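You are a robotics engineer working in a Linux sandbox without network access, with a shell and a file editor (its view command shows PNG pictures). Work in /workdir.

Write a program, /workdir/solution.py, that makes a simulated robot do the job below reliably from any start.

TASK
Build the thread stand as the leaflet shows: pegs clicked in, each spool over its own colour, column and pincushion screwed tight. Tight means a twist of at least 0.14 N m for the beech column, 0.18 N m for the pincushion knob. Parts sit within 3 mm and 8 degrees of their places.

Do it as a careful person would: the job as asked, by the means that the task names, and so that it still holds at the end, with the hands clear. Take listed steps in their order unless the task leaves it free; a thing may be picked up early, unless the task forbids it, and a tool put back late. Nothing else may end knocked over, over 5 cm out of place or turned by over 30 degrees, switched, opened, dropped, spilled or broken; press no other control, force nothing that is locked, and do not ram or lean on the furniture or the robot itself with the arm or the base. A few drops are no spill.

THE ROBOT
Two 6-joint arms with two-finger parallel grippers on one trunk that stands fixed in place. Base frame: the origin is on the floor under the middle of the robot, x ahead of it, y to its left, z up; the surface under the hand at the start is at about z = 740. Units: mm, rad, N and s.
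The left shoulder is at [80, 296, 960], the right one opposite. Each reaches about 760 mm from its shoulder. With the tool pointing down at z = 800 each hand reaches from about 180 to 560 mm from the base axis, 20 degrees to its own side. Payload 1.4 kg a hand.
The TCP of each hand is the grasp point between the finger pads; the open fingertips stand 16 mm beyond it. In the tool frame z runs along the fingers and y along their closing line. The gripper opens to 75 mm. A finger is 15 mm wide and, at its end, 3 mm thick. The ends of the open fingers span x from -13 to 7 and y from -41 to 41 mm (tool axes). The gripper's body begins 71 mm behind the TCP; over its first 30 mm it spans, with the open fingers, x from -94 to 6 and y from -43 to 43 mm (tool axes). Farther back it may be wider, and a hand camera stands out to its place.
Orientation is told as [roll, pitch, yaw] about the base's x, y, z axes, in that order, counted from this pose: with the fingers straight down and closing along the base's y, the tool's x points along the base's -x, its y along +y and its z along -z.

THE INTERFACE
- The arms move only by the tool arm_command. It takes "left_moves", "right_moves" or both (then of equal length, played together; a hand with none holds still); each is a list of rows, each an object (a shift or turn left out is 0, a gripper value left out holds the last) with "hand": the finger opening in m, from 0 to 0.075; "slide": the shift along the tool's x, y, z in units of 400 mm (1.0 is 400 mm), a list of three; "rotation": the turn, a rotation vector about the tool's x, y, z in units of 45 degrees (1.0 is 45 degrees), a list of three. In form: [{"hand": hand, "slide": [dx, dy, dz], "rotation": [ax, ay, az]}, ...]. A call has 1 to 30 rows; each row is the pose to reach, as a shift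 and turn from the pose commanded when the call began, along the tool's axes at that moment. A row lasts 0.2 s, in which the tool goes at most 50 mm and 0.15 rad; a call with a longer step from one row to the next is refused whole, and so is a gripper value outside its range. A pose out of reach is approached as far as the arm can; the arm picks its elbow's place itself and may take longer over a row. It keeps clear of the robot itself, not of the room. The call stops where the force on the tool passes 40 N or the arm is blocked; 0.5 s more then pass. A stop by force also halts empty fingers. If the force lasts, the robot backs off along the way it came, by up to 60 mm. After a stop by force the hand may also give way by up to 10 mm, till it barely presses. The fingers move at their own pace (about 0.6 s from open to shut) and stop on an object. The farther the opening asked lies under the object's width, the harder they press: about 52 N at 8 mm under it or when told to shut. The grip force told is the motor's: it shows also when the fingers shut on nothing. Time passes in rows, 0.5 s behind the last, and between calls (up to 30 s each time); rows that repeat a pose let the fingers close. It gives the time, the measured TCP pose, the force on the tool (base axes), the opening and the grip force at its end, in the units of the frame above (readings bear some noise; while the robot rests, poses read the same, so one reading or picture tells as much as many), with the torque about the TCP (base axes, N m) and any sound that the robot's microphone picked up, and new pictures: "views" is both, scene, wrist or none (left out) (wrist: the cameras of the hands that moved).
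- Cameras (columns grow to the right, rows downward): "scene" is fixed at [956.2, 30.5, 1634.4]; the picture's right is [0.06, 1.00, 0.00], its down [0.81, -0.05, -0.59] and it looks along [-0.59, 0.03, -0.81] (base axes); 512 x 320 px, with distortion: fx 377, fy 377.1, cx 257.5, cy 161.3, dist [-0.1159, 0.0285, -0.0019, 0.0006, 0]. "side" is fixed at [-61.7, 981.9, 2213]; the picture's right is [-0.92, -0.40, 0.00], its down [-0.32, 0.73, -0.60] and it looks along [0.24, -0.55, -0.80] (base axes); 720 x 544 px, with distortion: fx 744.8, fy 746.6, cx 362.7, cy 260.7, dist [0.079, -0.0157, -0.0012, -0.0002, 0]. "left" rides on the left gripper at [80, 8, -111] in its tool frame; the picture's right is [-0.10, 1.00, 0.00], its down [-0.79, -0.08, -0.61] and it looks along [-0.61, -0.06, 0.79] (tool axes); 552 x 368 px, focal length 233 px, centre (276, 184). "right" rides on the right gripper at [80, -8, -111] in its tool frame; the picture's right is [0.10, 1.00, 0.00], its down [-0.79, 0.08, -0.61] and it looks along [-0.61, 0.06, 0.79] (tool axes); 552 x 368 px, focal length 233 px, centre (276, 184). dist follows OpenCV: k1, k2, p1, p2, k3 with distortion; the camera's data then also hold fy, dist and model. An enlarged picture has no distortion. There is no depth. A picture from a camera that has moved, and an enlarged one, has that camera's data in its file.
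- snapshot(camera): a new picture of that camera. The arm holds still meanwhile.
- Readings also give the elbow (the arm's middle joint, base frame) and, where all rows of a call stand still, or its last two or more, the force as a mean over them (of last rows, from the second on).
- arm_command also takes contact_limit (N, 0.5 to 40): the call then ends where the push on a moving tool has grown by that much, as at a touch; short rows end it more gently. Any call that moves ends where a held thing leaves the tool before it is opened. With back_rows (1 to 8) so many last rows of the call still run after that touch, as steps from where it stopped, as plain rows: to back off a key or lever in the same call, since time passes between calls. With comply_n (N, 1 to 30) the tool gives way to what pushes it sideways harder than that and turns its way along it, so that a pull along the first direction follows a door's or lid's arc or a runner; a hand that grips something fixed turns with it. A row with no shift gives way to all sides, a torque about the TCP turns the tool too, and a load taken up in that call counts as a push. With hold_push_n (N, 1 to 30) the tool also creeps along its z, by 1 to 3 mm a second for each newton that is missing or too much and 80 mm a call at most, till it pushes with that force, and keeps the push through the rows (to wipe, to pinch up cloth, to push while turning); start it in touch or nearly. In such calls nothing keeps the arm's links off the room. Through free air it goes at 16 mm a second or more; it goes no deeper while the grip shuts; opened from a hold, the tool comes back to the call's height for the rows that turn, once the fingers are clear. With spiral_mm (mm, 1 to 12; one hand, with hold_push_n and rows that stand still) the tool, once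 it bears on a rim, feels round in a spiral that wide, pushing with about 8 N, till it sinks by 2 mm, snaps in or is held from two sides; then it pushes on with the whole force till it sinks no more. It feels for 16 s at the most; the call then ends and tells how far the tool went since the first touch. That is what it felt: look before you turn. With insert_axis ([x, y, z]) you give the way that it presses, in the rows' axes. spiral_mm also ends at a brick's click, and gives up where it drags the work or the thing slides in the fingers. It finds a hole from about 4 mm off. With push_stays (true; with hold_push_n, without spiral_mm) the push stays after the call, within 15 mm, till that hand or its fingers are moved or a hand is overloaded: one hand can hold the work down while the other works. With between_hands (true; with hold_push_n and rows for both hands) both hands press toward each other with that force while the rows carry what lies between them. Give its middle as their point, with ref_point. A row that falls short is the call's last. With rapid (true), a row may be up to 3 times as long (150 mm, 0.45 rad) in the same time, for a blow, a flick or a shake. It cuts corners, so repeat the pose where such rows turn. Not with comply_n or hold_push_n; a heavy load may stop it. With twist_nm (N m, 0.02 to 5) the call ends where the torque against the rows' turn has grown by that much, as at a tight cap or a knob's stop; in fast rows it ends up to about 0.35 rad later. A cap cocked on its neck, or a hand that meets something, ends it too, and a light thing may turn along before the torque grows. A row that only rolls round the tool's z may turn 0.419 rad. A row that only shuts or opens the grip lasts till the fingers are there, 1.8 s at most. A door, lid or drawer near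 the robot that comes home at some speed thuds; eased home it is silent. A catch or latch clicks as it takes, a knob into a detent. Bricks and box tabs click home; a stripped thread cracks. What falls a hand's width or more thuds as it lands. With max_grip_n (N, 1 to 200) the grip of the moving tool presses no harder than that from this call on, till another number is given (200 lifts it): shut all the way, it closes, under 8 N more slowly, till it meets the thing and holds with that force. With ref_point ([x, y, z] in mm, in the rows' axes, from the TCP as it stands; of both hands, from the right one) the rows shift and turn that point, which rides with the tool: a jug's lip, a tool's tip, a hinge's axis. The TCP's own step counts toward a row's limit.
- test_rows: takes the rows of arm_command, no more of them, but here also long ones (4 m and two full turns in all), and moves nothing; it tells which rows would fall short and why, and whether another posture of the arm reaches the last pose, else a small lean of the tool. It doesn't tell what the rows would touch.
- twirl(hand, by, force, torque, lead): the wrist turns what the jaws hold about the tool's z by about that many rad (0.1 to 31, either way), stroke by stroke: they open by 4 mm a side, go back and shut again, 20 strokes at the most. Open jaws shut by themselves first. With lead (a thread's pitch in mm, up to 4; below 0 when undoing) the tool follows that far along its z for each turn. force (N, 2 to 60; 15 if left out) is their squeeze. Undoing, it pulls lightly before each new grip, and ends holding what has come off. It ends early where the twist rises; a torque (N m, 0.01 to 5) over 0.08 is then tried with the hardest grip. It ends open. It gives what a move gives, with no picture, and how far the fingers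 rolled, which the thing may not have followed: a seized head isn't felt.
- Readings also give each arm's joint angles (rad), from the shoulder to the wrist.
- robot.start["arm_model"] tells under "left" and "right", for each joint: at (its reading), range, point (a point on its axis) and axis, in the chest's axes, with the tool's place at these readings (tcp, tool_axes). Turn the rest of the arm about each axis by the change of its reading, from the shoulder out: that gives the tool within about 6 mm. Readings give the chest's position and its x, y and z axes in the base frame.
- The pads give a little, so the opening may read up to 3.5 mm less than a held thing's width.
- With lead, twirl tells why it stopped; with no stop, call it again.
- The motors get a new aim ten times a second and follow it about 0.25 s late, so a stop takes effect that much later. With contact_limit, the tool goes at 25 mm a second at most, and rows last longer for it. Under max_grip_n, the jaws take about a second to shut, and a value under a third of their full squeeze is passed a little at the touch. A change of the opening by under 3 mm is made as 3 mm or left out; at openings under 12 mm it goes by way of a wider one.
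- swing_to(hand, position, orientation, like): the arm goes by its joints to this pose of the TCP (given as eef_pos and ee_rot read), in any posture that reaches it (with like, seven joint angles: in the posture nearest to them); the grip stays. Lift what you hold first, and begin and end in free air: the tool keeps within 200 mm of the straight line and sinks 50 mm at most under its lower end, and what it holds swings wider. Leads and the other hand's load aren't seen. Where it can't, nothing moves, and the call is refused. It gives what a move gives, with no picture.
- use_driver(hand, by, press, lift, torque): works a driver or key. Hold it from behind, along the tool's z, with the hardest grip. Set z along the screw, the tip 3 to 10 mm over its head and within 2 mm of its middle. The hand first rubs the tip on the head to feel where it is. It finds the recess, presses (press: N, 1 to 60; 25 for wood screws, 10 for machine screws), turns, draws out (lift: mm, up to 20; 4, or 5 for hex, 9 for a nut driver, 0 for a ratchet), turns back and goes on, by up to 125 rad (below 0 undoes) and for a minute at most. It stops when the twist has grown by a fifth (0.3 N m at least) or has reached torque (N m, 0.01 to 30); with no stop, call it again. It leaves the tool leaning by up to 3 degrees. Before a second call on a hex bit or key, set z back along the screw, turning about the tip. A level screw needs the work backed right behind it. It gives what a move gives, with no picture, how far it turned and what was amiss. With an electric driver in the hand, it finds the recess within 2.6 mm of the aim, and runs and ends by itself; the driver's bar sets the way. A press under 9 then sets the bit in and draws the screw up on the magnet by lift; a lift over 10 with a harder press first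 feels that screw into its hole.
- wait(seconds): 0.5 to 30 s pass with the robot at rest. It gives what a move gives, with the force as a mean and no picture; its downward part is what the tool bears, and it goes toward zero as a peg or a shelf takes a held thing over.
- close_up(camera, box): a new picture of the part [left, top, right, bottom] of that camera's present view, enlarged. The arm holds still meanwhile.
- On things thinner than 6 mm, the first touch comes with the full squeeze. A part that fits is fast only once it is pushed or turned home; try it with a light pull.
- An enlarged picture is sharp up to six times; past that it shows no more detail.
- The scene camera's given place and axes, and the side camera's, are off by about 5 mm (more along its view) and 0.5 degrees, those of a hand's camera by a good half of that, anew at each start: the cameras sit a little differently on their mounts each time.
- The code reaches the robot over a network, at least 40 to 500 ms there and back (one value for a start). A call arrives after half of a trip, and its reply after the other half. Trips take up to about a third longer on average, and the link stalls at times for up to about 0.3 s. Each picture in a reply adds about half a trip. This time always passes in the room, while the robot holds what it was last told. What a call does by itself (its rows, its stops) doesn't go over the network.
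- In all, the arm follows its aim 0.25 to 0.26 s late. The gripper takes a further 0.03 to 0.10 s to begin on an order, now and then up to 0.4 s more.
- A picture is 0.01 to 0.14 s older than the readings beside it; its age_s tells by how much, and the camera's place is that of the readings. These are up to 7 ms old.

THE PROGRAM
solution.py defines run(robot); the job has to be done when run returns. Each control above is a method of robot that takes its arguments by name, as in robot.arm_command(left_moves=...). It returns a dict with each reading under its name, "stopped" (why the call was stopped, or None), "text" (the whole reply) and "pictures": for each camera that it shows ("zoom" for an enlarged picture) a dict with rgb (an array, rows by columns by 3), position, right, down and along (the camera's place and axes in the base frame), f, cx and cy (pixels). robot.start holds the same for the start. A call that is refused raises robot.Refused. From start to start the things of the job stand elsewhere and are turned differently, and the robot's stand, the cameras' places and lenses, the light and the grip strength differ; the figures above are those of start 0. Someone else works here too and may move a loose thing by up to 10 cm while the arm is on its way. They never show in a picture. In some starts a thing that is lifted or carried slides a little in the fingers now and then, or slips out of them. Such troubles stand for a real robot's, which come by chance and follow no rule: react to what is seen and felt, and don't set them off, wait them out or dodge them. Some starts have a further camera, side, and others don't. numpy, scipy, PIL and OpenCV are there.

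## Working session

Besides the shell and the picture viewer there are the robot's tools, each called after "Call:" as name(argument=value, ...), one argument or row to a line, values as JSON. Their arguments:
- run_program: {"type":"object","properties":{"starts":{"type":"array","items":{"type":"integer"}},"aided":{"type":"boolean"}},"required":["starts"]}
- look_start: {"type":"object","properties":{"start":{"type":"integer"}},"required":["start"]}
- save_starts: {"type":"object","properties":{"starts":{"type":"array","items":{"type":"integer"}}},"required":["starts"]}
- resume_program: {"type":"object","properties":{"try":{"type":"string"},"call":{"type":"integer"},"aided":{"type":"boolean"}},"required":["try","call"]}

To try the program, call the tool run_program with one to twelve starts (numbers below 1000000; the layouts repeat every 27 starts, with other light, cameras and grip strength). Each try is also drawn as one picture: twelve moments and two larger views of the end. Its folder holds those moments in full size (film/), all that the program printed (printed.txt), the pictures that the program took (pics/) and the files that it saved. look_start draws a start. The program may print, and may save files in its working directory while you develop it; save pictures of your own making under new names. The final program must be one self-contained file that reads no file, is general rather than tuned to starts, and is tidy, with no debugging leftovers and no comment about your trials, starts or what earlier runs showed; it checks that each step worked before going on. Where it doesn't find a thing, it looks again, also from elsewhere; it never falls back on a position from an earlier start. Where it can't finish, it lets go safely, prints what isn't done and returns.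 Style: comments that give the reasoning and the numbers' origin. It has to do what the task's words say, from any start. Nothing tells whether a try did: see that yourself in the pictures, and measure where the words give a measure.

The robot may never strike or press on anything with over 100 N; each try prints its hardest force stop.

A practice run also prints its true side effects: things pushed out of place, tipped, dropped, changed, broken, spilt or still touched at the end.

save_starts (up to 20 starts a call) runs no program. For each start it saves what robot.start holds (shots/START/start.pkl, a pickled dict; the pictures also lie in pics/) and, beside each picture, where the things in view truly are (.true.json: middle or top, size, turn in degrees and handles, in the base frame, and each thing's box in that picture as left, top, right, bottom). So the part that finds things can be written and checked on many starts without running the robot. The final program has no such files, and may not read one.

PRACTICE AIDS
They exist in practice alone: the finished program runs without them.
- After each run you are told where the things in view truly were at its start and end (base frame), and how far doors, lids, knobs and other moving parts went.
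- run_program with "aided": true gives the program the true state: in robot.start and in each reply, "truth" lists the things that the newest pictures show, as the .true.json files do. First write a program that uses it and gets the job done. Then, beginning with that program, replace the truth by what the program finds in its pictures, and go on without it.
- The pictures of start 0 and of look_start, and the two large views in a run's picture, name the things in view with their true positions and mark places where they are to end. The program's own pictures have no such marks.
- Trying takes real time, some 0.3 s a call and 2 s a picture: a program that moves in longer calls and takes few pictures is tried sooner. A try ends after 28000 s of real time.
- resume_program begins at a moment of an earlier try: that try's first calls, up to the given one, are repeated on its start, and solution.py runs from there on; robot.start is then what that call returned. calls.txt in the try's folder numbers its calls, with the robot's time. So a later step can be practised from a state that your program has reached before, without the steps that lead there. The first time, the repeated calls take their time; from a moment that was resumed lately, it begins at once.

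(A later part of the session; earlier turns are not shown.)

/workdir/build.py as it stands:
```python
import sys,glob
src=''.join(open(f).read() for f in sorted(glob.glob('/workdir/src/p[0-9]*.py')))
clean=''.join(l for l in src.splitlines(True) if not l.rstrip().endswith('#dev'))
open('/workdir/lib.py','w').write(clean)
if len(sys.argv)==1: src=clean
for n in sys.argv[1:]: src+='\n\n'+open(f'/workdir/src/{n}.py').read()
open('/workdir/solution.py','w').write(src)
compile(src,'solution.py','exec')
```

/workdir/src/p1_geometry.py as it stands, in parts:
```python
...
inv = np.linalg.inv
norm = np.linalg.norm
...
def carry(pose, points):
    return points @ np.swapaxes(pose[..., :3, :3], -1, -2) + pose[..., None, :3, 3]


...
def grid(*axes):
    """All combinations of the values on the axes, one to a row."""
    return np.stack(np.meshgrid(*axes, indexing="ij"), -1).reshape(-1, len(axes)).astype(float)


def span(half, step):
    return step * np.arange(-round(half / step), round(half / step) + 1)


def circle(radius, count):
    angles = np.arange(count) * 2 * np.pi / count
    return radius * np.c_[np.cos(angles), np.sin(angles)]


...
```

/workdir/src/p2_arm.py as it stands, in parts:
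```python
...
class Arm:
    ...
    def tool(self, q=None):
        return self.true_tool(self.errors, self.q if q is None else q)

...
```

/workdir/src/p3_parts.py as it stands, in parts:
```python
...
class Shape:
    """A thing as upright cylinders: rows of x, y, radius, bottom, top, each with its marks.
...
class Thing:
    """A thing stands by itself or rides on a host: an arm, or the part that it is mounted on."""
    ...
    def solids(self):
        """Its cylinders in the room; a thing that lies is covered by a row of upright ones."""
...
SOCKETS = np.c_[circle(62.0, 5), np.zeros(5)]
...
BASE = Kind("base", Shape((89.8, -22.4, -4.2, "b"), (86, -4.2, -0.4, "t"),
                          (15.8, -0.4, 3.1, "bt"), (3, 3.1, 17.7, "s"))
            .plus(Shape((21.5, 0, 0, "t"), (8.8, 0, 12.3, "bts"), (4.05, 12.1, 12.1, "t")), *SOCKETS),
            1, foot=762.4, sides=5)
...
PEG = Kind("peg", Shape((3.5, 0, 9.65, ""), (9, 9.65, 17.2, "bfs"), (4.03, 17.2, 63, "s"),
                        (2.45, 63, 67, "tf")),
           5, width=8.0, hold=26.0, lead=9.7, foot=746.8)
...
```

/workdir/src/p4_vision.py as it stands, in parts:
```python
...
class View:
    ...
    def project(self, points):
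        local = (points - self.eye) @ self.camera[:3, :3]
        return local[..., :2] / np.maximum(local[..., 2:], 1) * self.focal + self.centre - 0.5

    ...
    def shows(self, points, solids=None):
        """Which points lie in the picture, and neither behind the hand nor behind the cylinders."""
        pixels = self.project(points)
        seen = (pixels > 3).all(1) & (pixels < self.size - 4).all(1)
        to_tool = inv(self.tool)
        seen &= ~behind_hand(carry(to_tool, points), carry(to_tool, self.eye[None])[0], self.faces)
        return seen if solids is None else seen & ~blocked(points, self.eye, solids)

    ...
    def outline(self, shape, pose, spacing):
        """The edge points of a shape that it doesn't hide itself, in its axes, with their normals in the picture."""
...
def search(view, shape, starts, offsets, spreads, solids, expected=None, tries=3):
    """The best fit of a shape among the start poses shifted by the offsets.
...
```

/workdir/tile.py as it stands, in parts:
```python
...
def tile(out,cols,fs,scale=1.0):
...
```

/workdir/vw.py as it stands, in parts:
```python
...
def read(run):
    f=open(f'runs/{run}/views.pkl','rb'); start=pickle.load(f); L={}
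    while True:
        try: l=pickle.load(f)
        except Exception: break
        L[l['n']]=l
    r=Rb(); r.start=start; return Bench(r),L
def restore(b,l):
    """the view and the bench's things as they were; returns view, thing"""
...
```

```bash
cd /workdir && grep -v "piece\|base base\|^found\|fingers" runs/021_start1/notes.txt | cut -c1-170 | sed -n 5,125p
```

```text
   orient [ 20.  75.  84. 112.  88.]
PLAN column call 64 t=122 real 153 [(np.float64(1.1), 'left', 30)]
     #27 spot column sup 0.69 cov 1.00 [-3.3  0.4  6.4] [ 1.2 -1.1 -0.4] T(606 408 796 y-88 t0)
      new slots column True
   down [2.3 1.1 6.3] [-0.1 -0.6 -0. ]
     #28 spot column sup 0.64 cov 1.00 [ 1.2  1.4 -2.1] [ 0.5 -0.8  2.2] T(606 408 796 y-88 t0)
   aimed [ 1.2 -0.8  0.6] [-0.1 -0.4 -3.5]
   shut column 25.7
     #29 held column sup 0.57 cov 0.76 [-0.6  0.2  0.3] [-0.7 -1.  -1.1] T(602 408 815 y-88 t1)
     #30 held column sup 0.52 cov 0.76 [ 0.2 -0.  -0.1] [0.2 0.  0.4] T(509 41 852 y-131 t1)
   line_up aside 1.7 tilt 0.2 height 19.6
     #32 held column sup 0.50 cov 0.76 [0. 0. 0.] [-0. -0.  0.] T(507 42 841 y-131 t0)
   line_up aside 1.5 tilt 0.3 height 9.1
   aimed [-0.1  0.3]
   lowered [-1.5 -1.3 -4. ] [-2.6  0.5  3.2]
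   slid [-0.6  0.9  4.4] [ 0.5 -0.3  1.5]
   strokes left [  20.   40. -100.]
      new slots base False
      REJECTED base
     #36 find base sup 0.65 cov 1.00 [ 1.1  1.2 -1.4] [-0.2 -0.4  0.4] T(505 44 760 y-86 t0)
   orient [20. 71. 92. 97. 73.]
      new slots base True
SETBACK the base has been found again call 94 t=207 real 233
   strokes left [  20.   40. -100.]
      new slots base False
   shut column 25.7
   shut column 25.8
   shut column 25.7
   shut column 25.7
   shut column 25.8
   shut column 25.5
   shut column 25.8
   shut column 25.8
   shut column 25.8
   shut column 25.8
   shut column 25.7
   screwed 25.411993909037463 1.02 False
     #50 inspect column sup 0.30 cov 1.00 [-0.   0.1  0.8] [-0.   0.2 -7.1] T(505 45 818 y-131 t0)
   excess None
     #52 inspect column sup 0.46 cov 1.00 [-0.1 -0.1  1.3] [  0.1  -0.2 -13.4] T(505 45 818 y-131 t0)
   excess 1.285748400341845
PLAN peg call 227 t=485 real 582 [(np.float64(0.3), 'left', np.float64(0.0)), (np.float64(0.4), 'left', 10), (np.float64(0.8), 'left', 20), (np.float64(0.8), 'left', 20),
     #53 spot peg sup 0.76 cov 1.00 [ 1.7 -2.1 -0.1] [ 0.5 -0.1 -0. ] T(408 323 780 y-88 t0)
      new slots peg True
     #54 spot peg sup 0.74 cov 1.00 [ 0.1  0.6 -0.1] [ 0.4 -0.1 -0. ] T(408 323 780 y-88 t0)
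     #55 spot peg sup 0.73 cov 1.00 [ 0.2 -1.5  0.2] [ 0.5 -0.2 -0. ] T(408 323 780 y-88 t0)
   down [-0.6  0.1 -0.5] [-0.2  0.2  0.4]
     #56 spot peg sup 0.71 cov 1.00 [-3.7  1.7  2.6] [0.4 0.5 7.5] T(408 323 780 y-88 t0)
   aimed [1.3 0.9 1.5] [ 0.4  0.2 -6.1]
   shut peg 6.8
     #57 held peg sup 0.66 cov 0.50 [-0.5 -0.2 -0.1] [ 0.1 -0.4  0.2] T(411 324 814 y-89 t0)
     #58 held peg sup 0.61 cov 0.49 [-0.6 -0.1  0.1] [ 0.  -1.3  0. ] T(556 10 836 y-135 t2)
   line_up aside 5.9 tilt 1.6 height 26.1
     #60 held peg sup 0.60 cov 0.50 [-0.1 -0.  -0.1] [-0.  -0.2 -0.1] T(559 12 820 y-135 t1)
   line_up aside 1.6 tilt 0.3 height 11.4
   aimed [-0.3 -0.3]
   lowered [-0.4  0.8 -0.5] [-10.4   5.5   2.9]
   coaxed [ 0.9  0.1 -0.5] [ 2.9 -2.4  6.8]
   pressed 9 [ 1.6 -0.7 -0. ] [-3.8  1.3 12. ] False
   pressed 14 [ 2.  -0.1  0.2] [-4.8  1.6 16.5] False
   pressed 19 [ 0.8  1.1 -1.4] [-3.2  1.2 22.3] False
   pressed 24 [-0.3  1.6 -6.9] [-1.   1.2 26.7] False
   pressed 28 [ 0.6  2.2 -6.8] [-1.   3.6 30.6] False
   pressed 31 [ 1.3  1.6 -6.6] [-0.4  0.5 33.2] False
     #63 held peg sup 0.57 cov 0.49 [-0.2  0.1 -1. ] [0.  0.4 0. ] T(558 14 808 y-136 t3)
   no snap [-2.2  0.1  0.3]
   MISSED (0, 0)
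     #65 held peg sup 0.61 cov 0.49 [ 0.  0. -0.] [ 0.  0. -0.] T(556 15 817 y-136 t3)
   line_up aside 3.7 tilt 1.0 height 8.4
   aimed [-0.8  0.1]
     #67 held peg sup 0.44 cov 0.49 [-1.   0.   0.9] [-0.7 -2.6 -1.2] T(554 13 811 y-136 t3)
   line_up aside 2.5 tilt 2.7 height 1.8
     #69 held peg sup 0.63 cov 0.48 [ 1.1 -0.  -1.1] [-0.2  3.  -0.5] T(563 10 818 y-136 t4)
   line_up aside 3.8 tilt 3.2 height 10.0
     #71 held peg sup 0.35 cov 0.49 [-0.  0. -0.] [ 0.  0. -0.] T(549 16 809 y-136 t3)
   line_up aside 7.2 tilt 0.9 height -0.7
     #73 held peg sup 0.58 cov 0.49 [ 0.6  0.  -0.8] [-0.   2.1 -0.1] T(559 13 815 y-136 t1)
   line_up aside 0.8 tilt 1.4 height 5.0
   aimed [-0.4  0.4]
   lowered [-2.1 -0.7 -2.6] [-8.9  4.6  3.2]
   coaxed [-1.5 -2.7 -2. ] [-15.1   8.    6.9]
   pressed 9 [ 0.5 -1.6 -1.8] [ 5.2 -1.7 13.1] False
   pressed 14 [ 0.2 -2.5 -1.6] [-1.   1.2 17.7] False
      !! 298 heard: snap
   pressed 19 [  2.6   1.3 -12.6] [-2.7  1.8 19.6] True
     #77 inspect peg sup 0.67 cov 1.00 [ 0.6 -0.7  0.2] [-1.  -0.6 -9.3] T(558 12 798 y-136 t1)
   excess 0.2018789104311054
PLAN peg call 303 t=588 real 734 [(np.float64(0.3), 'left', np.float64(0.0)), (np.float64(0.4), 'left', 10), (np.float64(0.8), 'left', 20), (np.float64(0.8), 'left', 20)]
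     #78 spot peg sup 0.74 cov 1.00 [ 1.2 -3.5 -1.1] [ 0.  -0.6  0. ] T(410 238 780 y-88 t0)
      new slots peg True
   down [-0.  -0.  -2.4] [-0.3  0.3  0.1]
     #79 spot peg sup 0.83 cov 1.00 [ 0.4 -0.7 -0.5] [ 0.1 -0.3 -0. ] T(410 238 780 y-88 t0)
   aimed [1.6 0.1 1.2] [-0.3 -0.2  0.1]
   shut peg 6.6
     #80 held peg sup 0.68 cov 0.49 [-0.2 -0.1  0.2] [-0.1 -0.5 -0.3] T(411 239 814 y-89 t0)
     #81 held peg sup 0.68 cov 0.49 [-0. -0.  0.] [-0. -0.  0.] T(491 -19 833 y-108 t2)
   line_up aside 2.6 tilt 0.7 height 23.7
     #83 held peg sup 0.68 cov 0.49 [ 0. -0.  0.] [-0. -0.  0.] T(489 -18 821 y-108 t1)
   line_up aside 3.2 tilt 0.6 height 11.8
   aimed [ 0.  -0.2]
     #85 held peg sup 0.65 cov 0.48 [-0.2 -0.1  0. ] [-0.  -0.5 -0.1] T(489 -15 814 y-108 t1)
   line_up aside 1.1 tilt 0.9 height 4.6
   aimed [-0.3 -0.3]
   lowered [-0.1  1.  -0.3] [-7.8  5.5  3.4]
   coaxed [0.2 0.4 0.1] [-3.7  2.7  5.8]
   pressed 9 [0.6 0.3 1. ] [-4.4  4.7 10.9] False
   pressed 14 [1.  1.  1.5] [-1.   0.9 16.5] False
   pressed 19 [0.8 1.4 2.1] [-2.7  2.  21.8] False
   pressed 24 [-2.6  4.3 -4.4] [-4.4  3.1 25.6] False
   pressed 28 [-3.   2.1 -5.3] [-0.4 -1.1 29.9] False
   pressed 31 [-2.2  2.3 -5.2] [-7.6  6.6 32.6] False
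     #88 held peg sup 0.66 cov 0.47 [ 0.7 -0.  -1.6] [-0.1  2.4 -0.2] T(488 -15 808 y-108 t2)
   no snap [-0.3 -0.2  0.8]
   MISSED (0, 0)
     #90 held peg sup 0.68 cov 0.48 [ 0.2  0.  -0. ] [-0.1  0.3 -0.2] T(485 -12 817 y-108 t3)
   line_up aside 7.8 tilt 2.4 height 7.6
     #92 held peg sup 0.67 cov 0.48 [0. 0. 0.] [ 0. -0. -0.] T(486 -15 810 y-108 t1)
   line_up aside 3.1 tilt 0.5 height 1.1
     #94 held peg sup 0.68 cov 0.48 [ 0. -0.  0.] [ 0. -0. -0.] T(487 -16 815 y-108 t0)
   line_up aside 3.0 tilt 0.6 height 5.5
   aimed [ 0.1 -0.8]
```

```bash
cd /workdir && python3 build.py && cat > g7.py <<'EOF'
from vw import *
ims=[]
for a in sys.argv[1:]:
    if 'start' in a: b,L=read(a); continue
    k=int(a); l=L[k]; v,t=restore(b,l); sc=1.6
    im=cv2.resize(np.clip(255*(v.rgb[...,::-1]/255.)**0.6,0,255).astype(np.uint8),None,fx=sc,fy=sc,interpolation=cv2.INTER_CUBIC)
    v2,_=restore(b,L[k+1]); base=v.camera@inv(v2.camera)@L[k+1]['pose']
    for sh,P,c,so in ((PEG.shape,l['pose'],(0,255,0),None),(BASE.shape,base,(255,255,0),Thing(PEG,l['pose']).solids())):
        pts,_=v.outline(sh,P,4); pts=carry(P,pts)
        for w in v.project(pts[v.shows(pts,so)]): cv2.circle(im,tuple(np.round((w+.5)*sc-.5).astype(int)),1,c,-1)
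    rel=carry(inv(base),l['pose'][None,:3,3])[0]-SOCKETS-12.3*Z; rel=rel[norm(rel,axis=1).argmin()]
    print(k,'foot from mouth, tool axes',(rel@base[:3,:3].T@v.tool[:3,:3]).round(2))
    ims.append(im[:420,260:640])
tile('v/m.png',4,ims)
EOF
python3 g7.py 021_start1 60 63 73 71 85 88 92 67; grep -v "piece\|base base\|^found\|fingers" runs/021_start1/notes.txt | cut -c1-150 | sed -n 126,160p
```

```text
60 foot from mouth, tool axes [-9.77  0.6  -7.62]
63 foot from mouth, tool axes [-1.3   1.47  0.87]
73 foot from mouth, tool axes [-3.08  0.1  -3.49]
71 foot from mouth, tool axes [ 5.11 -4.08 -2.62]
85 foot from mouth, tool axes [-3.46  0.38 -3.8 ]
88 foot from mouth, tool axes [0.35 0.18 0.68]
92 foot from mouth, tool axes [ 1.24 -1.96 -1.52]
67 foot from mouth, tool axes [-1.99 -1.62 -1.25]
     #96 held peg sup 0.69 cov 0.48 [ 0.1 -0.   0.1] [-0.   0.2 -0.1] T(488 -15 813 y-107 t1)
   line_up aside 0.6 tilt 0.5 height 4.2
   aimed [-0.3 -0. ]
   lowered [-2.6  2.4 -0.4] [-5.4  4.3  3.9]
   coaxed [-1.3  2.6  0.1] [-1.5  0.7  6.9]
   pressed 9 [-1.1  2.7  0.9] [ 6.  -4.6 14.1] False
   pressed 14 [-1.1  1.8  1.2] [-1.9  1.5 17.4] False
   pressed 19 [-1.7  2.   1.8] [-3.6  2.2 22.3] False
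   pressed 24 [-5.2  3.5 -4.3] [-1.4  0.4 24.8] False
     #99 held peg sup 0.71 cov 0.48 [0.1 0.  0. ] [-0.   0.1 -0.1] T(486 -12 809 y-105 t1)
   no snap [ 1.4 -2.5  0.8]
   MISSED (0, 0)
     #101 held peg sup 0.63 cov 0.48 [-0.  0. -0.] [ 0.  0. -0.] T(483 -10 821 y-105 t1)
   line_up aside 8.8 tilt 0.6 height 11.3
     #103 held peg sup 0.71 cov 0.48 [-0.  0. -0.] [ 0.  0. -0.] T(487 -16 817 y-105 t1)
   line_up aside 2.3 tilt 0.5 height 7.9
   aimed [0.1 0.2]
   lowered [-0.2  0.4 -0.4] [-3.3  1.5  3.9]
   coaxed [ 0.4 -0.4 -0. ] [ 2.  -0.9  7.2]
   pressed 9 [1.2 0.3 0.9] [ 2.5 -1.  12.2] False
   pressed 14 [ 1.2 -0.5  1.3] [ 0.3 -0.2 16.7] False
   pressed 19 [0.4 0.1 1.6] [-4.   3.4 21.4] False
   pressed 24 [-1.9  3.4 -4.6] [-3.9  3.4 25.7] False
   pressed 28 [-0.9  4.  -4.1] [-7.2  4.9 30.9] False
   pressed 31 [-2.   2.2 -3.7] [-6.7  5.3 32.6] False
     #106 held peg sup 0.67 cov 0.49 [ 0.2  0.  -0.1] [-0.1  0.3 -0.1] T(486 -13 809 y-105 t1)
   no snap [ 0.7 -1.   0.8]
   MISSED (1.5, 0)
     #108 held peg sup 0.69 cov 0.49 [-0.  0. -0.] [ 0.  0. -0.] T(485 -12 822 y-105 t1)
   line_up aside 9.4 tilt 0.8 height 12.2
     #110 held peg sup 0.67 cov 0.49 [-0.  0. -0.] [ 0.  0. -0.] T(491 -18 823 y-105 t2)
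   line_up aside 2.1 tilt 0.5 height 13.6
     #112 held peg sup 0.71 cov 0.49 [-0.  0. -0.] [ 0. -0. -0.] T(490 -17 820 y-105 t1)
   line_up aside 2.0 tilt 0.6 height 10.6
   aimed [ 0.  -0.3]
```

View /workdir/v/m.png

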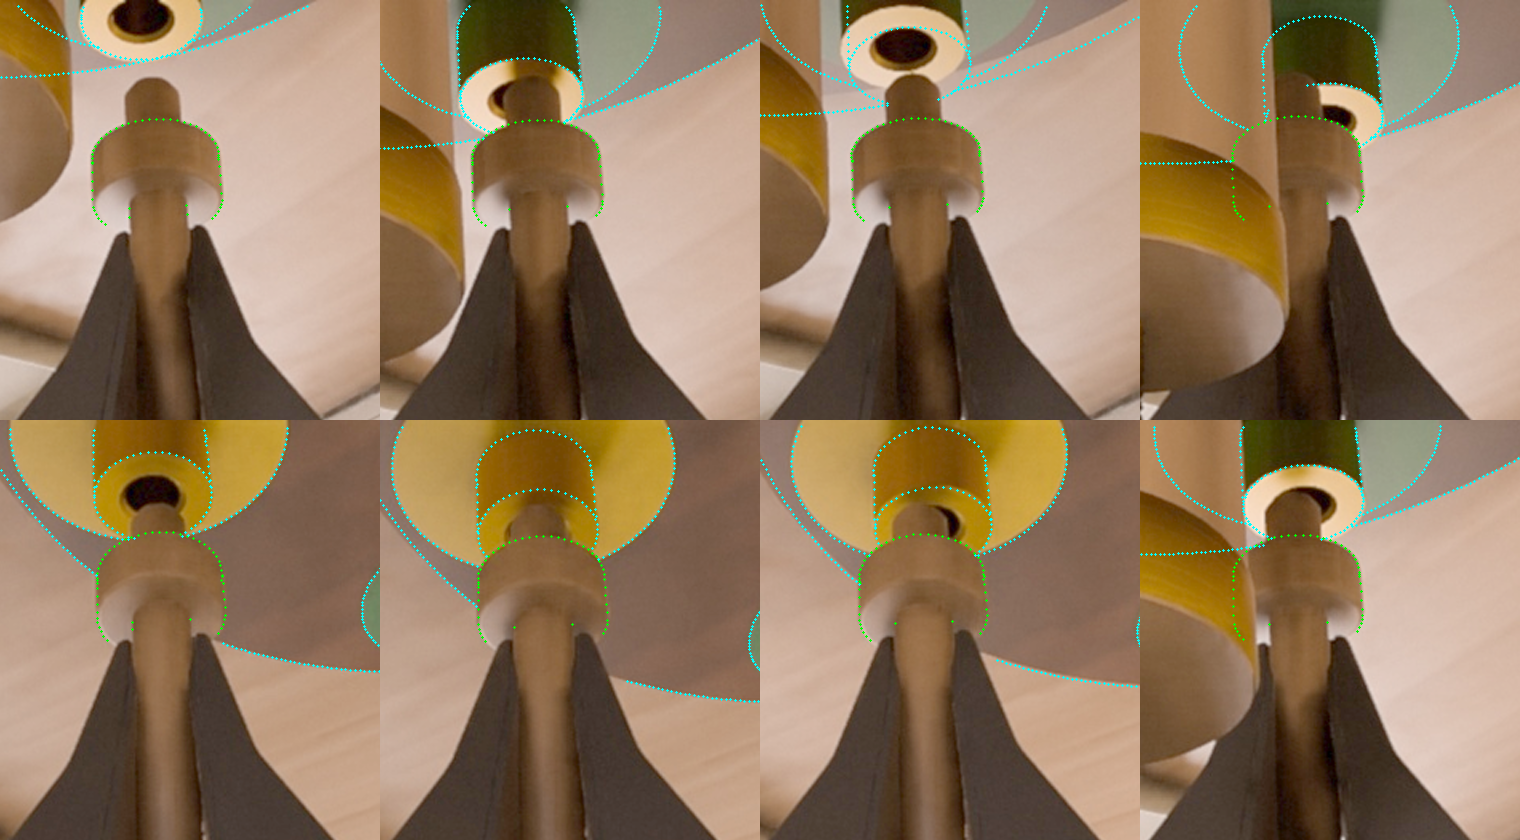

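```bash
cd /workdir && cat > g8.py <<'EOF'
from vw import *
for run in sys.argv[1:]:
    b,L=read(run); out=[]
    for k,l in L.items():
        if l['tag']!='held' or l['kind']!='peg' or k+1 not in L or L[k+1]['tag']!='base' or L[k+1]['support']<.4: continue
        v2,_=restore(b,L[k+1]); v,t=restore(b,l); base=v.camera@inv(v2.camera)@L[k+1]['pose']
        S=carry(base,SOCKETS); s=S[norm(S-l['pose'][:3,3],axis=1).argmin()]
        sh=Shape((21.5, 0, 0, "t"), (8.8, 0, 12.3, "bts"), (4.05, 12.1, 12.1, "t")); P=base.copy(); P[:3,3]=s
        off=grid(span(5,.7),span(5,.7),[0])@v.camera[:3,:3].T
        C=np.zeros((6,6)); ray=(s-v.eye)/norm(s-v.eye); C[:3,:3]=25*(np.eye(3)-.9999*np.outer(ray,ray)); C[3:,3:]=1e-8*np.eye(3)
        r=search(v,sh,[P],off,C,Thing(PEG,l['pose']).solids())
        if r.support>.45 and r.coverage>.3: out.append('%d:%.1f,%.1f'%(k,*((r.pose-P)[:3,3]@v.camera[:3,:2])))
    print(run,' '.join(out))
EOF
python3 g8.py 021_start1 021_start10; sed -n 280,296p runs/021_start1/texts.txt | cut -c1-200; sed -n 284,292p runs/021_start1/calls.txt
```

```text
021_start1 63:-0.0,0.0 65:-0.0,-0.0 83:-0.0,-0.0 85:-0.0,0.0 88:0.0,0.1 90:-0.0,0.1 92:-0.0,-0.3 94:-0.0,0.1 96:-0.0,0.1 99:-0.0,0.0 101:-0.1,0.1 103:-0.0,0.1 106:-0.0,0.0 108:-0.0,0.1 110:-0.1,-0.4 112:-0.0,0.0 115:0.0,0.1 117:0.0,0.1 119:-0.0,0.0 121:-0.0,0.1 167:0.2,-0.1
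021_start10 57:0.0,0.1 60:-0.0,0.3 64:-0.0,0.2 67:-0.1,0.2 71:-0.0,-0.3 74:-0.1,0.2 78:-0.0,0.1 88:-0.0,-0.2 90:-0.1,-0.2 93:-0.0,-0.1 95:-0.1,-0.1 97:-0.0,-0.2 100:-0.0,-0.0 102:-0.6,0.1 104:-0.0,-0.2 106:-0.0,-0.2 109:-0.0,-0.1 111:-0.1,-0.0 113:-0.0,-0.2 140:-0.0,0.2 158:0.0,0.2 163:-0.0,-0.0 176:-0.0,0.2 183:0.0,-0.0 194:-0.0,0.0 201:-0.0,0.0 208:0.0,0.0 215:0.0,0.0
280 681.0 close_up [] t=None None | 
281 684.6 arm_command [9] t=559.8 None | 
282 685.0 close_up [] t=None None | 
283 686.8 close_up [] t=None None | 
284 690.5 arm_command [9] t=563.2 None | 
285 690.9 close_up [] t=None None | 
286 691.4 close_up [] t=None None | 
287 693.4 arm_command [3] t=564.8 None | 
288 695.0 arm_command [3] t=566.2 None | 
289 696.6 arm_command [3] t=567.3 None | 
290 698.2 arm_command [3] t=568.5 None | 
291 699.8 arm_command [3] t=569.7 None | 
292 701.4 arm_command [3] t=570.8 None | 
293 704.5 arm_command [7] t=572.8 None | 
294 711.9 arm_command [17] t=576.8 None | 
295 712.6 close_up [] t=None None | 
296 716.4 arm_command [5] t=578.6 None | 
284 563.2 s arm_command
285 563.3 s close_up
286 563.4 s close_up
287 564.8 s arm_command
288 566.2 s arm_command
289 567.3 s arm_command
290 568.5 s arm_command
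291 569.7 s arm_command
292 570.8 s arm_command
```

```bash
cd /workdir && grep "#\(3[1-9]\|4[0-9]\|59\|6[0-9]\|7[0-6]\) base" runs/021_start1/notes.txt | cut -c1-100; grep -n -B7 -A3 "!!.*stopped" runs/021_start1/notes.txt | cut -c1-150 | head -64; grep "stopped" runs/021_start1/texts.txt | cut -c1-60 | head -8
```

```text
     #31 base base sup 0.79 cov 0.54 [0.9 0.4 0. ] [-0.   0.1 -0.1] T(505 45 760 y-86 t0)
     #33 base base sup 0.79 cov 0.61 [-0.4 -0.7  0. ] [0.  0.1 0. ] T(505 45 760 y-86 t0)
     #34 base base sup 0.78 cov 0.65 [-1.3 -1.6  0.4] [ 0.1  0.  -0.3] T(505 45 760 y-86 t0)
     #35 base base sup 0.63 cov 0.63 [-8.5 -0.4  7.4] [-0.4 -0.8 -0.2] T(505 44 760 y-86 t0)
     #37 base base sup 0.65 cov 0.70 [-7.6 -1.2  6.4] [-0.3 -0.7 -0.5] T(505 44 760 y-86 t0)
     #38 base base sup 0.63 cov 0.64 [ 0.4 -1.   2.2] [-0.3 -0.6 -0.1] T(505 44 760 y-86 t0)
     #39 base base sup 0.68 cov 0.82 [ 1.8 -2.1 -3. ] [-0.3 -0.3  0.2] T(505 45 760 y-85 t0)
     #40 base base sup 0.69 cov 0.84 [ 1.1  1.  -0.8] [-0.1 -0.1  0.1] T(505 45 760 y-85 t0)
     #41 base base sup 0.67 cov 0.82 [-0.7  0.   0.5] [-0.  -0.1  0. ] T(505 45 760 y-85 t0)
     #42 base base sup 0.68 cov 0.82 [-0.1 -0.2 -0. ] [-0.  -0.1 -0.1] T(505 45 760 y-85 t0)
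     #43 base base sup 0.68 cov 0.84 [ 0.9 -0.2 -0.7] [-0.1 -0.1 -0. ] T(505 45 760 y-85 t0)
     #44 base base sup 0.68 cov 0.82 [-0.3 -0.4  0.3] [-0.1 -0.1  0. ] T(505 45 760 y-85 t0)
     #45 base base sup 0.68 cov 0.82 [-0.5 -0.2 -0.1] [-0. -0. -0.] T(505 45 760 y-85 t0)
     #46 base base sup 0.67 cov 0.83 [ 0.4  0.4 -0. ] [-0.  -0.   0.1] T(505 45 760 y-85 t0)
     #47 base base sup 0.67 cov 0.83 [-0.1  0.7  0.1] [ 0.1 -0.  -0. ] T(505 45 760 y-85 t0)
     #48 base base sup 0.68 cov 0.82 [ 0.2 -1.  -0.7] [ 0.   0.  -0.1] T(505 45 760 y-85 t0)
     #49 base base sup 0.72 cov 0.77 [ 5.1  1.7 -2.1] [0.1 0.4 0. ] T(505 45 760 y-85 t0)
     #59 base base sup 0.68 cov 0.42 [ 3.1  0.4 -1.7] [ 0.1  0.2 -0.1] T(505 45 760 y-85 t0)
     #61 base base sup 0.71 cov 0.49 [-0.1  1.1  1.2] [ 0.  -0.   0.1] T(505 45 760 y-85 t0)
     #62 base base sup 0.69 cov 0.57 [ 0.2 -1.1 -0.1] [-0.1  0.  -0.1] T(505 45 760 y-85 t0)
     #64 base base sup 0.70 cov 0.56 [-0.6  0.8 -0. ] [0.1 0.1 0.2] T(505 45 760 y-85 t0)
     #66 base base sup 0.70 cov 0.54 [-0.7 -1.6 -0.1] [-0.   0.  -0.2] T(505 45 760 y-85 t0)
     #68 base base sup 0.68 cov 0.56 [ 0.8  1.1 -0.8] [0.1 0.1 0.1] T(505 45 760 y-85 t0)
     #70 base base sup 0.67 cov 0.48 [-4.8 -2.3  4.2] [-0.  -0.4 -0.3] T(505 45 760 y-85 t0)
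     #72 base base sup 0.67 cov 0.60 [ 4.5  3.3 -4.7] [0.1 0.4 0.3] T(505 45 760 y-85 t0)
     #74 base base sup 0.70 cov 0.54 [ 2.1 -2.8  2.9] [-0.2 -0.2 -0. ] T(505 45 760 y-85 t0)
     #75 base base sup 0.69 cov 0.54 [-1.3  0.9 -1.8] [ 0.   0.2 -0. ] T(505 45 760 y-85 t0)
     #76 base base sup 0.63 cov 0.42 [-3.2 -0.2  2.9] [ 0.  -0.1 -0.1] T(505 45 760 y-85 t0)
313-   coaxed [ 0.5 -0.7  0.2] [-8.3  7.6  6.7]
314-     #123 base base sup 0.65 cov 0.71 [ 0.7 -0.6  0.9] [ 0.   0.1 -0. ] T(505 45 760 y-85 t0)
315-   pressed 9 [ 0.5 -1.5  1.1] [-0.6  0.7 12.1] False
316-   pressed 14 [ 0.7 -1.3  1.7] [-0.6  1.3 18. ] False
317-   pressed 19 [ 0.5 -1.   1.9] [-5.   3.7 23.2] False
318-   pressed 24 [-2.1  0.4 -4.8] [-0.5  0.7 24.9] False
319-   pressed 28 [-1.1 -0.4 -4.3] [-2.3  1.1 32.1] False
320:      !! 442 stopped in row 5 (left hand): the force on the tool passed its limit at 59 N (the readings are from after the stop); the commanded po
321-SETBACK the left arm was stopped: stopped in row 5 (left hand): the force on the tool passed its limit at 59 N (the readings are from after the st
322-PLAN peg call 445 t=771 real 1064 [(np.float64(0.3), 'left', None), (np.float64(0.3), 'left', None), (np.float64(0.3), 'left', None), (np.float64(
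323-     #124 held peg sup 0.56 cov 0.50 [ 3.6 -0.  -2.3] [0.1 9.  0.3] T(501 -17 923 y-101 t11)
--
340-   coaxed [ 0.6 -0.6  0.7] [-3.6  2.   7. ]
341-     #133 base base sup 0.60 cov 0.69 [ 0.5 -0.4  0.6] [ 0.3 -0.1 -0.1] T(492 53 760 y-96 t0)
342-   pressed 9 [ 2.2 -0.9  1.7] [-9.5  3.5 12.2] False
343-   pressed 14 [ 1.7 -0.7  2.2] [-7.7  2.8 17.8] False
344-   pressed 19 [ 2.1 -1.1  1.5] [-6.8  0.9 23.2] False
345-   pressed 24 [ 0.2  0.9 -2.7] [-2.1  1.7 26.3] False
346-   pressed 28 [ 1.2  1.2 -2.3] [-8.6  2.4 30.6] False
347:      !! 473 stopped in row 5 (left hand): the arm was blocked; the commanded pose is now the measured one
348-SETBACK the left arm was stopped: stopped in row 5 (left hand): the arm was blocked; the commanded pose is now the measured one call 473 t=816 rea
349-PLAN peg call 476 t=823 real 1154 [(np.float64(0.4), 'left', None), (np.float64(0.4), 'left', None), (np.float64(0.4), 'left', None), (np.float64(
350-     #134 held peg sup 0.61 cov 0.48 [-0.2 -0.  -0.1] [ 0.  -0.5  0. ] T(541 88 922 y-115 t1)
--
359-   coaxed [ 0.7 -0.8  1. ] [-7.5  2.4  6.7]
360-     #139 base base sup 0.61 cov 0.70 [ 1.2 -0.   1. ] [ 0.2 -0.1 -0.1] T(492 53 760 y-96 t0)
361-   pressed 9 [ 0.9 -2.2  1.9] [-4.5  1.6 11.6] False
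362-   pressed 14 [ 1.1 -1.1  2.5] [-0.6  1.2 17.6] False
363-   pressed 19 [0.7 0.6 1.5] [-3.7  0.6 21.8] False
364-   pressed 24 [-0.3  0.7 -2.8] [-2.5 -1.1 26.9] False
365-   pressed 28 [-0.3 -1.  -1.8] [-3.4  1.4 30.8] False
366:      !! 497 stopped in row 5 (left hand): the arm was blocked; the commanded pose is now the measured one
367-SETBACK the left arm was stopped: stopped in row 5 (left hand): the arm was blocked; the commanded pose is now the measured one call 497 t=851 rea
368-PLAN peg call 500 t=857 real 1220 [(np.float64(0.4), 'left', None), (np.float64(0.4), 'left', None), (np.float64(0.4), 'left', None), (np.float64(
369-     #140 held peg sup 0.59 cov 0.49 [ 1.   0.1 -1.1] [-0.2  2.8 -0.4] T(541 87 922 y-114 t2)
--
383-     #147 base base sup 0.60 cov 0.67 [ 1.  -0.   0.9] [ 0.1 -0.1  0. ] T(492 53 760 y-96 t0)
384-   pressed 9 [2.7 0.  2.3] [-7.8  2.9 12.6] False
385-   pressed 14 [ 2.2 -1.1  3. ] [-4.5  2.7 17.7] False
386-   pressed 19 [ 1.   1.2 -0.4] [-4.6  0.7 23.6] False
387-   pressed 24 [ 1.1  1.7 -2.2] [ 0.7 -0.4 27.3] False
388-   pressed 28 [ 1.5 -0.6 -1.9] [-5.2  1.9 30.3] False
389-      !! 519 heard: snap
390:      !! 519 stopped in row 1 (left hand): the force on the tool passed its limit at 83 N (the readings are from after the stop); the commanded po
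391-SETBACK the left arm was stopped: stopped in row 1 (left hand): the force on the tool passed its limit at 83 N (the readings are from after the st
392-      !! 522 heard: pop
393-PLAN peg call 522 t=887 real 1282 [(np.float64(0.4), 'left', None), (np.float64(0.4), 'left', None), (np.float64(0.4), 'left', None), (np.float64(
--
411-   coaxed [ 1.  -0.8  1.6] [-1.7  1.8  7.8]
412-     #157 base base sup 0.58 cov 0.69 [ 1.2 -0.7  1.3] [-0. -0. -0.] T(491 75 760 y-61 t0)
413-   pressed 9 [ 2.1 -1.1  2.8] [-1.3  0.6 12.1] False
414-   pressed 14 [ 1.8 -0.5  3.1] [-0.5  0.8 18. ] False
415-   pressed 19 [1.3 1.3 2.3] [-2.8  3.6 21.9] False
416-   pressed 24 [ 0.2  1.4 -1.8] [-0.5  0.6 25.3] False
417-   pressed 28 [ 2.   2.5 -0.8] [-5.   4.5 31.3] False
418:      !! 548 stopped in row 5 (left hand): the arm was blocked; the commanded pose is now the measured one
419-SETBACK the left arm was stopped: stopped in row 5 (left hand): the arm was blocked; the commanded pose is now the measured one call 548 t=929 rea
420-PLAN peg call 551 t=935 real 1367 [(np.float64(0.4), 'left', None), (np.float64(0.4), 'left', None), (np.float64(0.4), 'left', None), (np.float64(
421-     #158 held peg sup 0.65 cov 0.50 [-0. -0. -0.] [-0.  0.  0.] T(497 15 921 y-79 t1)
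--
430-   coaxed [ 1.  -0.1  1.6] [-3.   1.3  7. ]
431-     #163 base base sup 0.59 cov 0.69 [0.7 0.1 1.3] [ 0.1 -0.1 -0. ] T(491 75 760 y-61 t0)
432-   pressed 9 [ 1.3 -2.   2.9] [-0.9  0.7 13.2] False
433-   pressed 14 [ 1.  -1.2  3.2] [-1.6  2.2 17.2] False
442 1050.9 arm_command [5] t=764.5 stopped in row 5 (left ha
473 1145.2 arm_command [5] t=816.3 stopped in row 5 (left ha
497 1209.1 arm_command [5] t=851.1 stopped in row 5 (left ha
519 1269.0 arm_command [5] t=880.3 stopped in row 1 (left ha
548 1356.9 arm_command [5] t=928.9 stopped in row 5 (left ha
567 1415.0 arm_command [5] t=957.9 stopped in row 5 (left ha
597 1494.0 arm_command [5] t=998.2 stopped in row 5 (left ha
616 1542.8 arm_command [5] t=1027.2 stopped in row 5 (left h
```

```bash
cd /workdir && grep -v "piece\|base base\|^found\|fingers\|spot\|new slots\|held\|shut" runs/021_start10/notes.txt | cut -c1-130 | sed -n 3,112p
```

```text
     #14 find base sup 0.71 cov 1.00 [ 5.2 16.5 -6.2] [2.4 0.8 1.8] T(427 -64 760 y-12 t0)
   orient [  9.  64. 100.  91.  67.]
PLAN column call 65 t=138 real 294 [(np.float64(1.1), 'left', 30)]
   down [3.4 0.2 9.9] [-0.3 -0.8  0.1]
   aimed [ 0.1  1.9 -1.7] [-1.9 -0.4  0.6]
   line_up aside 1.9 tilt 0.6 height 21.5
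   line_up aside 1.6 tilt 0.4 height 10.5
   aimed [-0.   0.7]
   lowered [-1.  -0.1 -1.3] [-3.5  3.   3.8]
   coaxed [-0.  -0.1 -9.2] [-3.4  3.1  4.7]
   slid [-0.7  0.4  5. ] [-3.4  3.1  4.7]
   strokes right [  0.  115.9 -55.9]
   screwed 25.5 0.22500000000000003 False
     #47 inspect column sup 0.30 cov 1.00 [ 0.1 -0.1  1.3] [-0.1 -0.1 -4.6] T(427 -64 818 y-138 t0)
   excess None
     #49 inspect column sup 0.28 cov 1.00 [-0.   0.1  1.1] [ 0.  -0.   2.5] T(427 -64 818 y-138 t0)
   excess None
     #51 inspect column sup 0.38 cov 1.00 [-0.   0.1  0.9] [-0.1 -0.   1.1] T(427 -64 818 y-138 t0)
   excess 0.9139810511844644
PLAN peg call 221 t=519 real 722 [(np.float64(0.6), 'left', np.float64(0.0)), (np.float64(0.6), 'left', 10), (np.float64(1.1), 'le
   down [ 3.1 -0.6  4.2] [ 0.1 -0.3 -0.2]
   aimed [-0.3 -0.5  0.9] [-0.1 -0.2 -0.1]
   line_up aside 4.5 tilt 0.7 height 19.1
   line_up aside 2.1 tilt 0.3 height 8.5
   aimed [0.1 0.3]
   lowered [-0.  -0.5 -0.2] [-5.  -2.1  5. ]
   coaxed [ 1.1 -0.2  0.1] [-4.  -1.6  7.2]
   pressed 9 [1.4 0.6 0.5] [-3.6 -0.9 12.3] False
   pressed 14 [0.7 1.6 0.4] [-3.3 -0.4 18.8] False
   pressed 19 [0.5 2.8 0.3] [-4.1 -1.3 23.3] False
   pressed 24 [-2.1  1.4 -5.1] [-3.8 -2.5 25.1] False
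   pressed 28 [-1.   0.9 -4.4] [-1.1  0.  29.6] False
   pressed 31 [-0.6  1.2 -4.6] [-4.3 -2.5 33.5] False
   no snap [-0.7 -0.7  0.3]
   MISSED (0, 0)
   line_up aside 8.1 tilt 0.9 height 17.4
   line_up aside 0.5 tilt 0.1 height 4.6
   aimed [-0.1  0.1]
   lowered [-0.5  0.7 -0.3] [-3.  -0.8  4.4]
   coaxed [0.5 0.9 0.1] [-2.1 -1.2  6.4]
   pressed 9 [1.  2.2 0.5] [-4.7 -1.9 11.1] False
   pressed 14 [0.8 2.  0.6] [-1.4 -1.3 16.5] False
   pressed 19 [1.1 1.6 0.4] [-4.  -1.6 23.4] False
   pressed 24 [-1.9  1.4 -5.1] [-2.3 -1.1 25.5] False
   pressed 28 [-1.3  1.2 -4.7] [-0.2 -0.3 30.2] False
   pressed 31 [-0.9  1.8 -4.7] [-2.6 -0.7 34.2] False
   no snap [ 0.1 -1.3  0.4]
   MISSED (0, 0)
   line_up aside 4.8 tilt 1.2 height 16.5
   line_up aside 1.3 tilt 0.4 height 9.3
   aimed [ 0.3 -0.4]
   lowered [-0.2  0.5 -0.4] [-2.1 -0.1  3.3]
   coaxed [-0.6  3.1  0.1] [-5.9 -3.   5.2]
   pressed 9 [1.1 1.5 0.1] [-6.8 -3.6 12.1] False
   pressed 14 [1.2 1.6 0.4] [-0.9  0.3 16.6] False
   pressed 19 [1.8 0.5 0.3] [-2.7 -1.3 21.2] False
   pressed 24 [-2.2  1.6 -5.3] [-0.6  0.1 24.1] False
   pressed 28 [-1.2  1.3 -5. ] [ 1.1  0.5 30.2] False
   pressed 31 [-1.2  2.4 -5. ] [-3.9 -1.6 33.1] False
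   no snap [ 1.4 -0.1  0.4]
   MISSED (1.5, 0)
   line_up aside 10.0 tilt 1.0 height 18.1
   line_up aside 0.3 tilt 0.3 height 7.2
   aimed [ 0.2 -0.2]
   lowered [-1.   0.9 -0.5] [-1.9 -0.4  5.1]
   coaxed [-0.   1.8 -0.1] [-4.4 -1.4  7.1]
   pressed 9 [-0.1  4.   0.3] [-3.3 -1.9 12.3] False
   pressed 14 [ 0.2  2.1 -0. ] [-5.8 -2.3 17.3] False
   pressed 19 [1.3 2.3 0.5] [-3.1 -0.7 22. ] False
      !! 304 heard: snap
      !! 304 stopped in row 3 (right hand): the force on the tool passed its limit at 40 N (the readings are from after the stop);
SETBACK the right arm was stopped: stopped in row 3 (right hand): the force on the tool passed its limit at 40 N (the readings are
PLAN peg call 307 t=656 real 948 [(np.float64(0.3), 'right', None), (np.float64(0.3), 'right', None), (np.float64(0.3), 'right', N
      !! 309 heard: pop
     #84 find base sup 0.63 cov 1.00 [ 12.1 -33.2  -0.2] [  0.    0.2 -19.4] T(439 -96 760 y-31 t0)
   orient [21. 73. 96. 98. 73.]
SETBACK the base has been found again call 314 t=674 real 979
PLAN peg call 315 t=677 real 983 [(np.float64(0.3), 'right', None), (np.float64(0.3), 'right', None), (np.float64(0.3), 'right', N
   line_up aside 1.5 tilt 0.4 height 19.9
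   line_up aside 2.6 tilt 0.1 height 6.8
   aimed [0.1 0.4]
   line_up aside 0.6 tilt 0.1 height 7.2
   aimed [-0.   0.1]
   lowered [-0.9  0.7 -0.7] [-4.8 -2.3  3.3]
   coaxed [-0.4  0.9 -0.6] [-10.   -4.8   5.9]
   pressed 9 [-0.   0.8 -0.2] [-4.6 -1.3 11.5] False
   pressed 14 [-0.3  0.9 -0.3] [-8.2 -2.7 16.9] False
   pressed 19 [ 0.5  0.4 -0.2] [-2.8 -1.1 22. ] False
   pressed 24 [-2.9  0.2 -4.5] [-2.4 -0.8 26.1] False
   pressed 28 [-3.3  0.6 -6.2] [ 1.6 -0.2 31.5] False
   pressed 31 [-3.3  0.3 -6.1] [-1.  -0.6 33.3] False
   no snap [ 0.1 -0.4  1. ]
   MISSED (0, 0)
   line_up aside 4.7 tilt 1.4 height 11.5
   aimed [-0.3  0.1]
   line_up aside 1.5 tilt 1.4 height 3.7
   aimed [-0.2 -0.1]
   lowered [-0.7 -0.2 -0.7] [-4.1 -1.4  3.1]
   coaxed [-0.5  0.3 -0.9] [-9.4 -4.2  7. ]
   pressed 9 [-0.2  0.4 -0.6] [-2.3 -0.5 11.6] False
   pressed 14 [-0.4  1.8 -0.6] [-8.4 -2.3 16. ] False
   pressed 19 [-0.5  2.1 -0.9] [-0.4 -0.5 22.4] False
   pressed 24 [-2.6  1.4 -4.9] [-5.5 -2.2 26. ] False
   pressed 28 [-2.5  1.7 -6.3] [-1.8  0.3 29.5] False
   pressed 31 [-2.3  1.9 -6.4] [-2.8 -1.2 32.5] False
   no snap [-1.4 -0.7  0.7]
   MISSED (0, 0)
   line_up aside 6.2 tilt 2.7 height 7.1
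   line_up aside 4.0 tilt 0.6 height 6.3
   aimed [-0.1  0.3]
```

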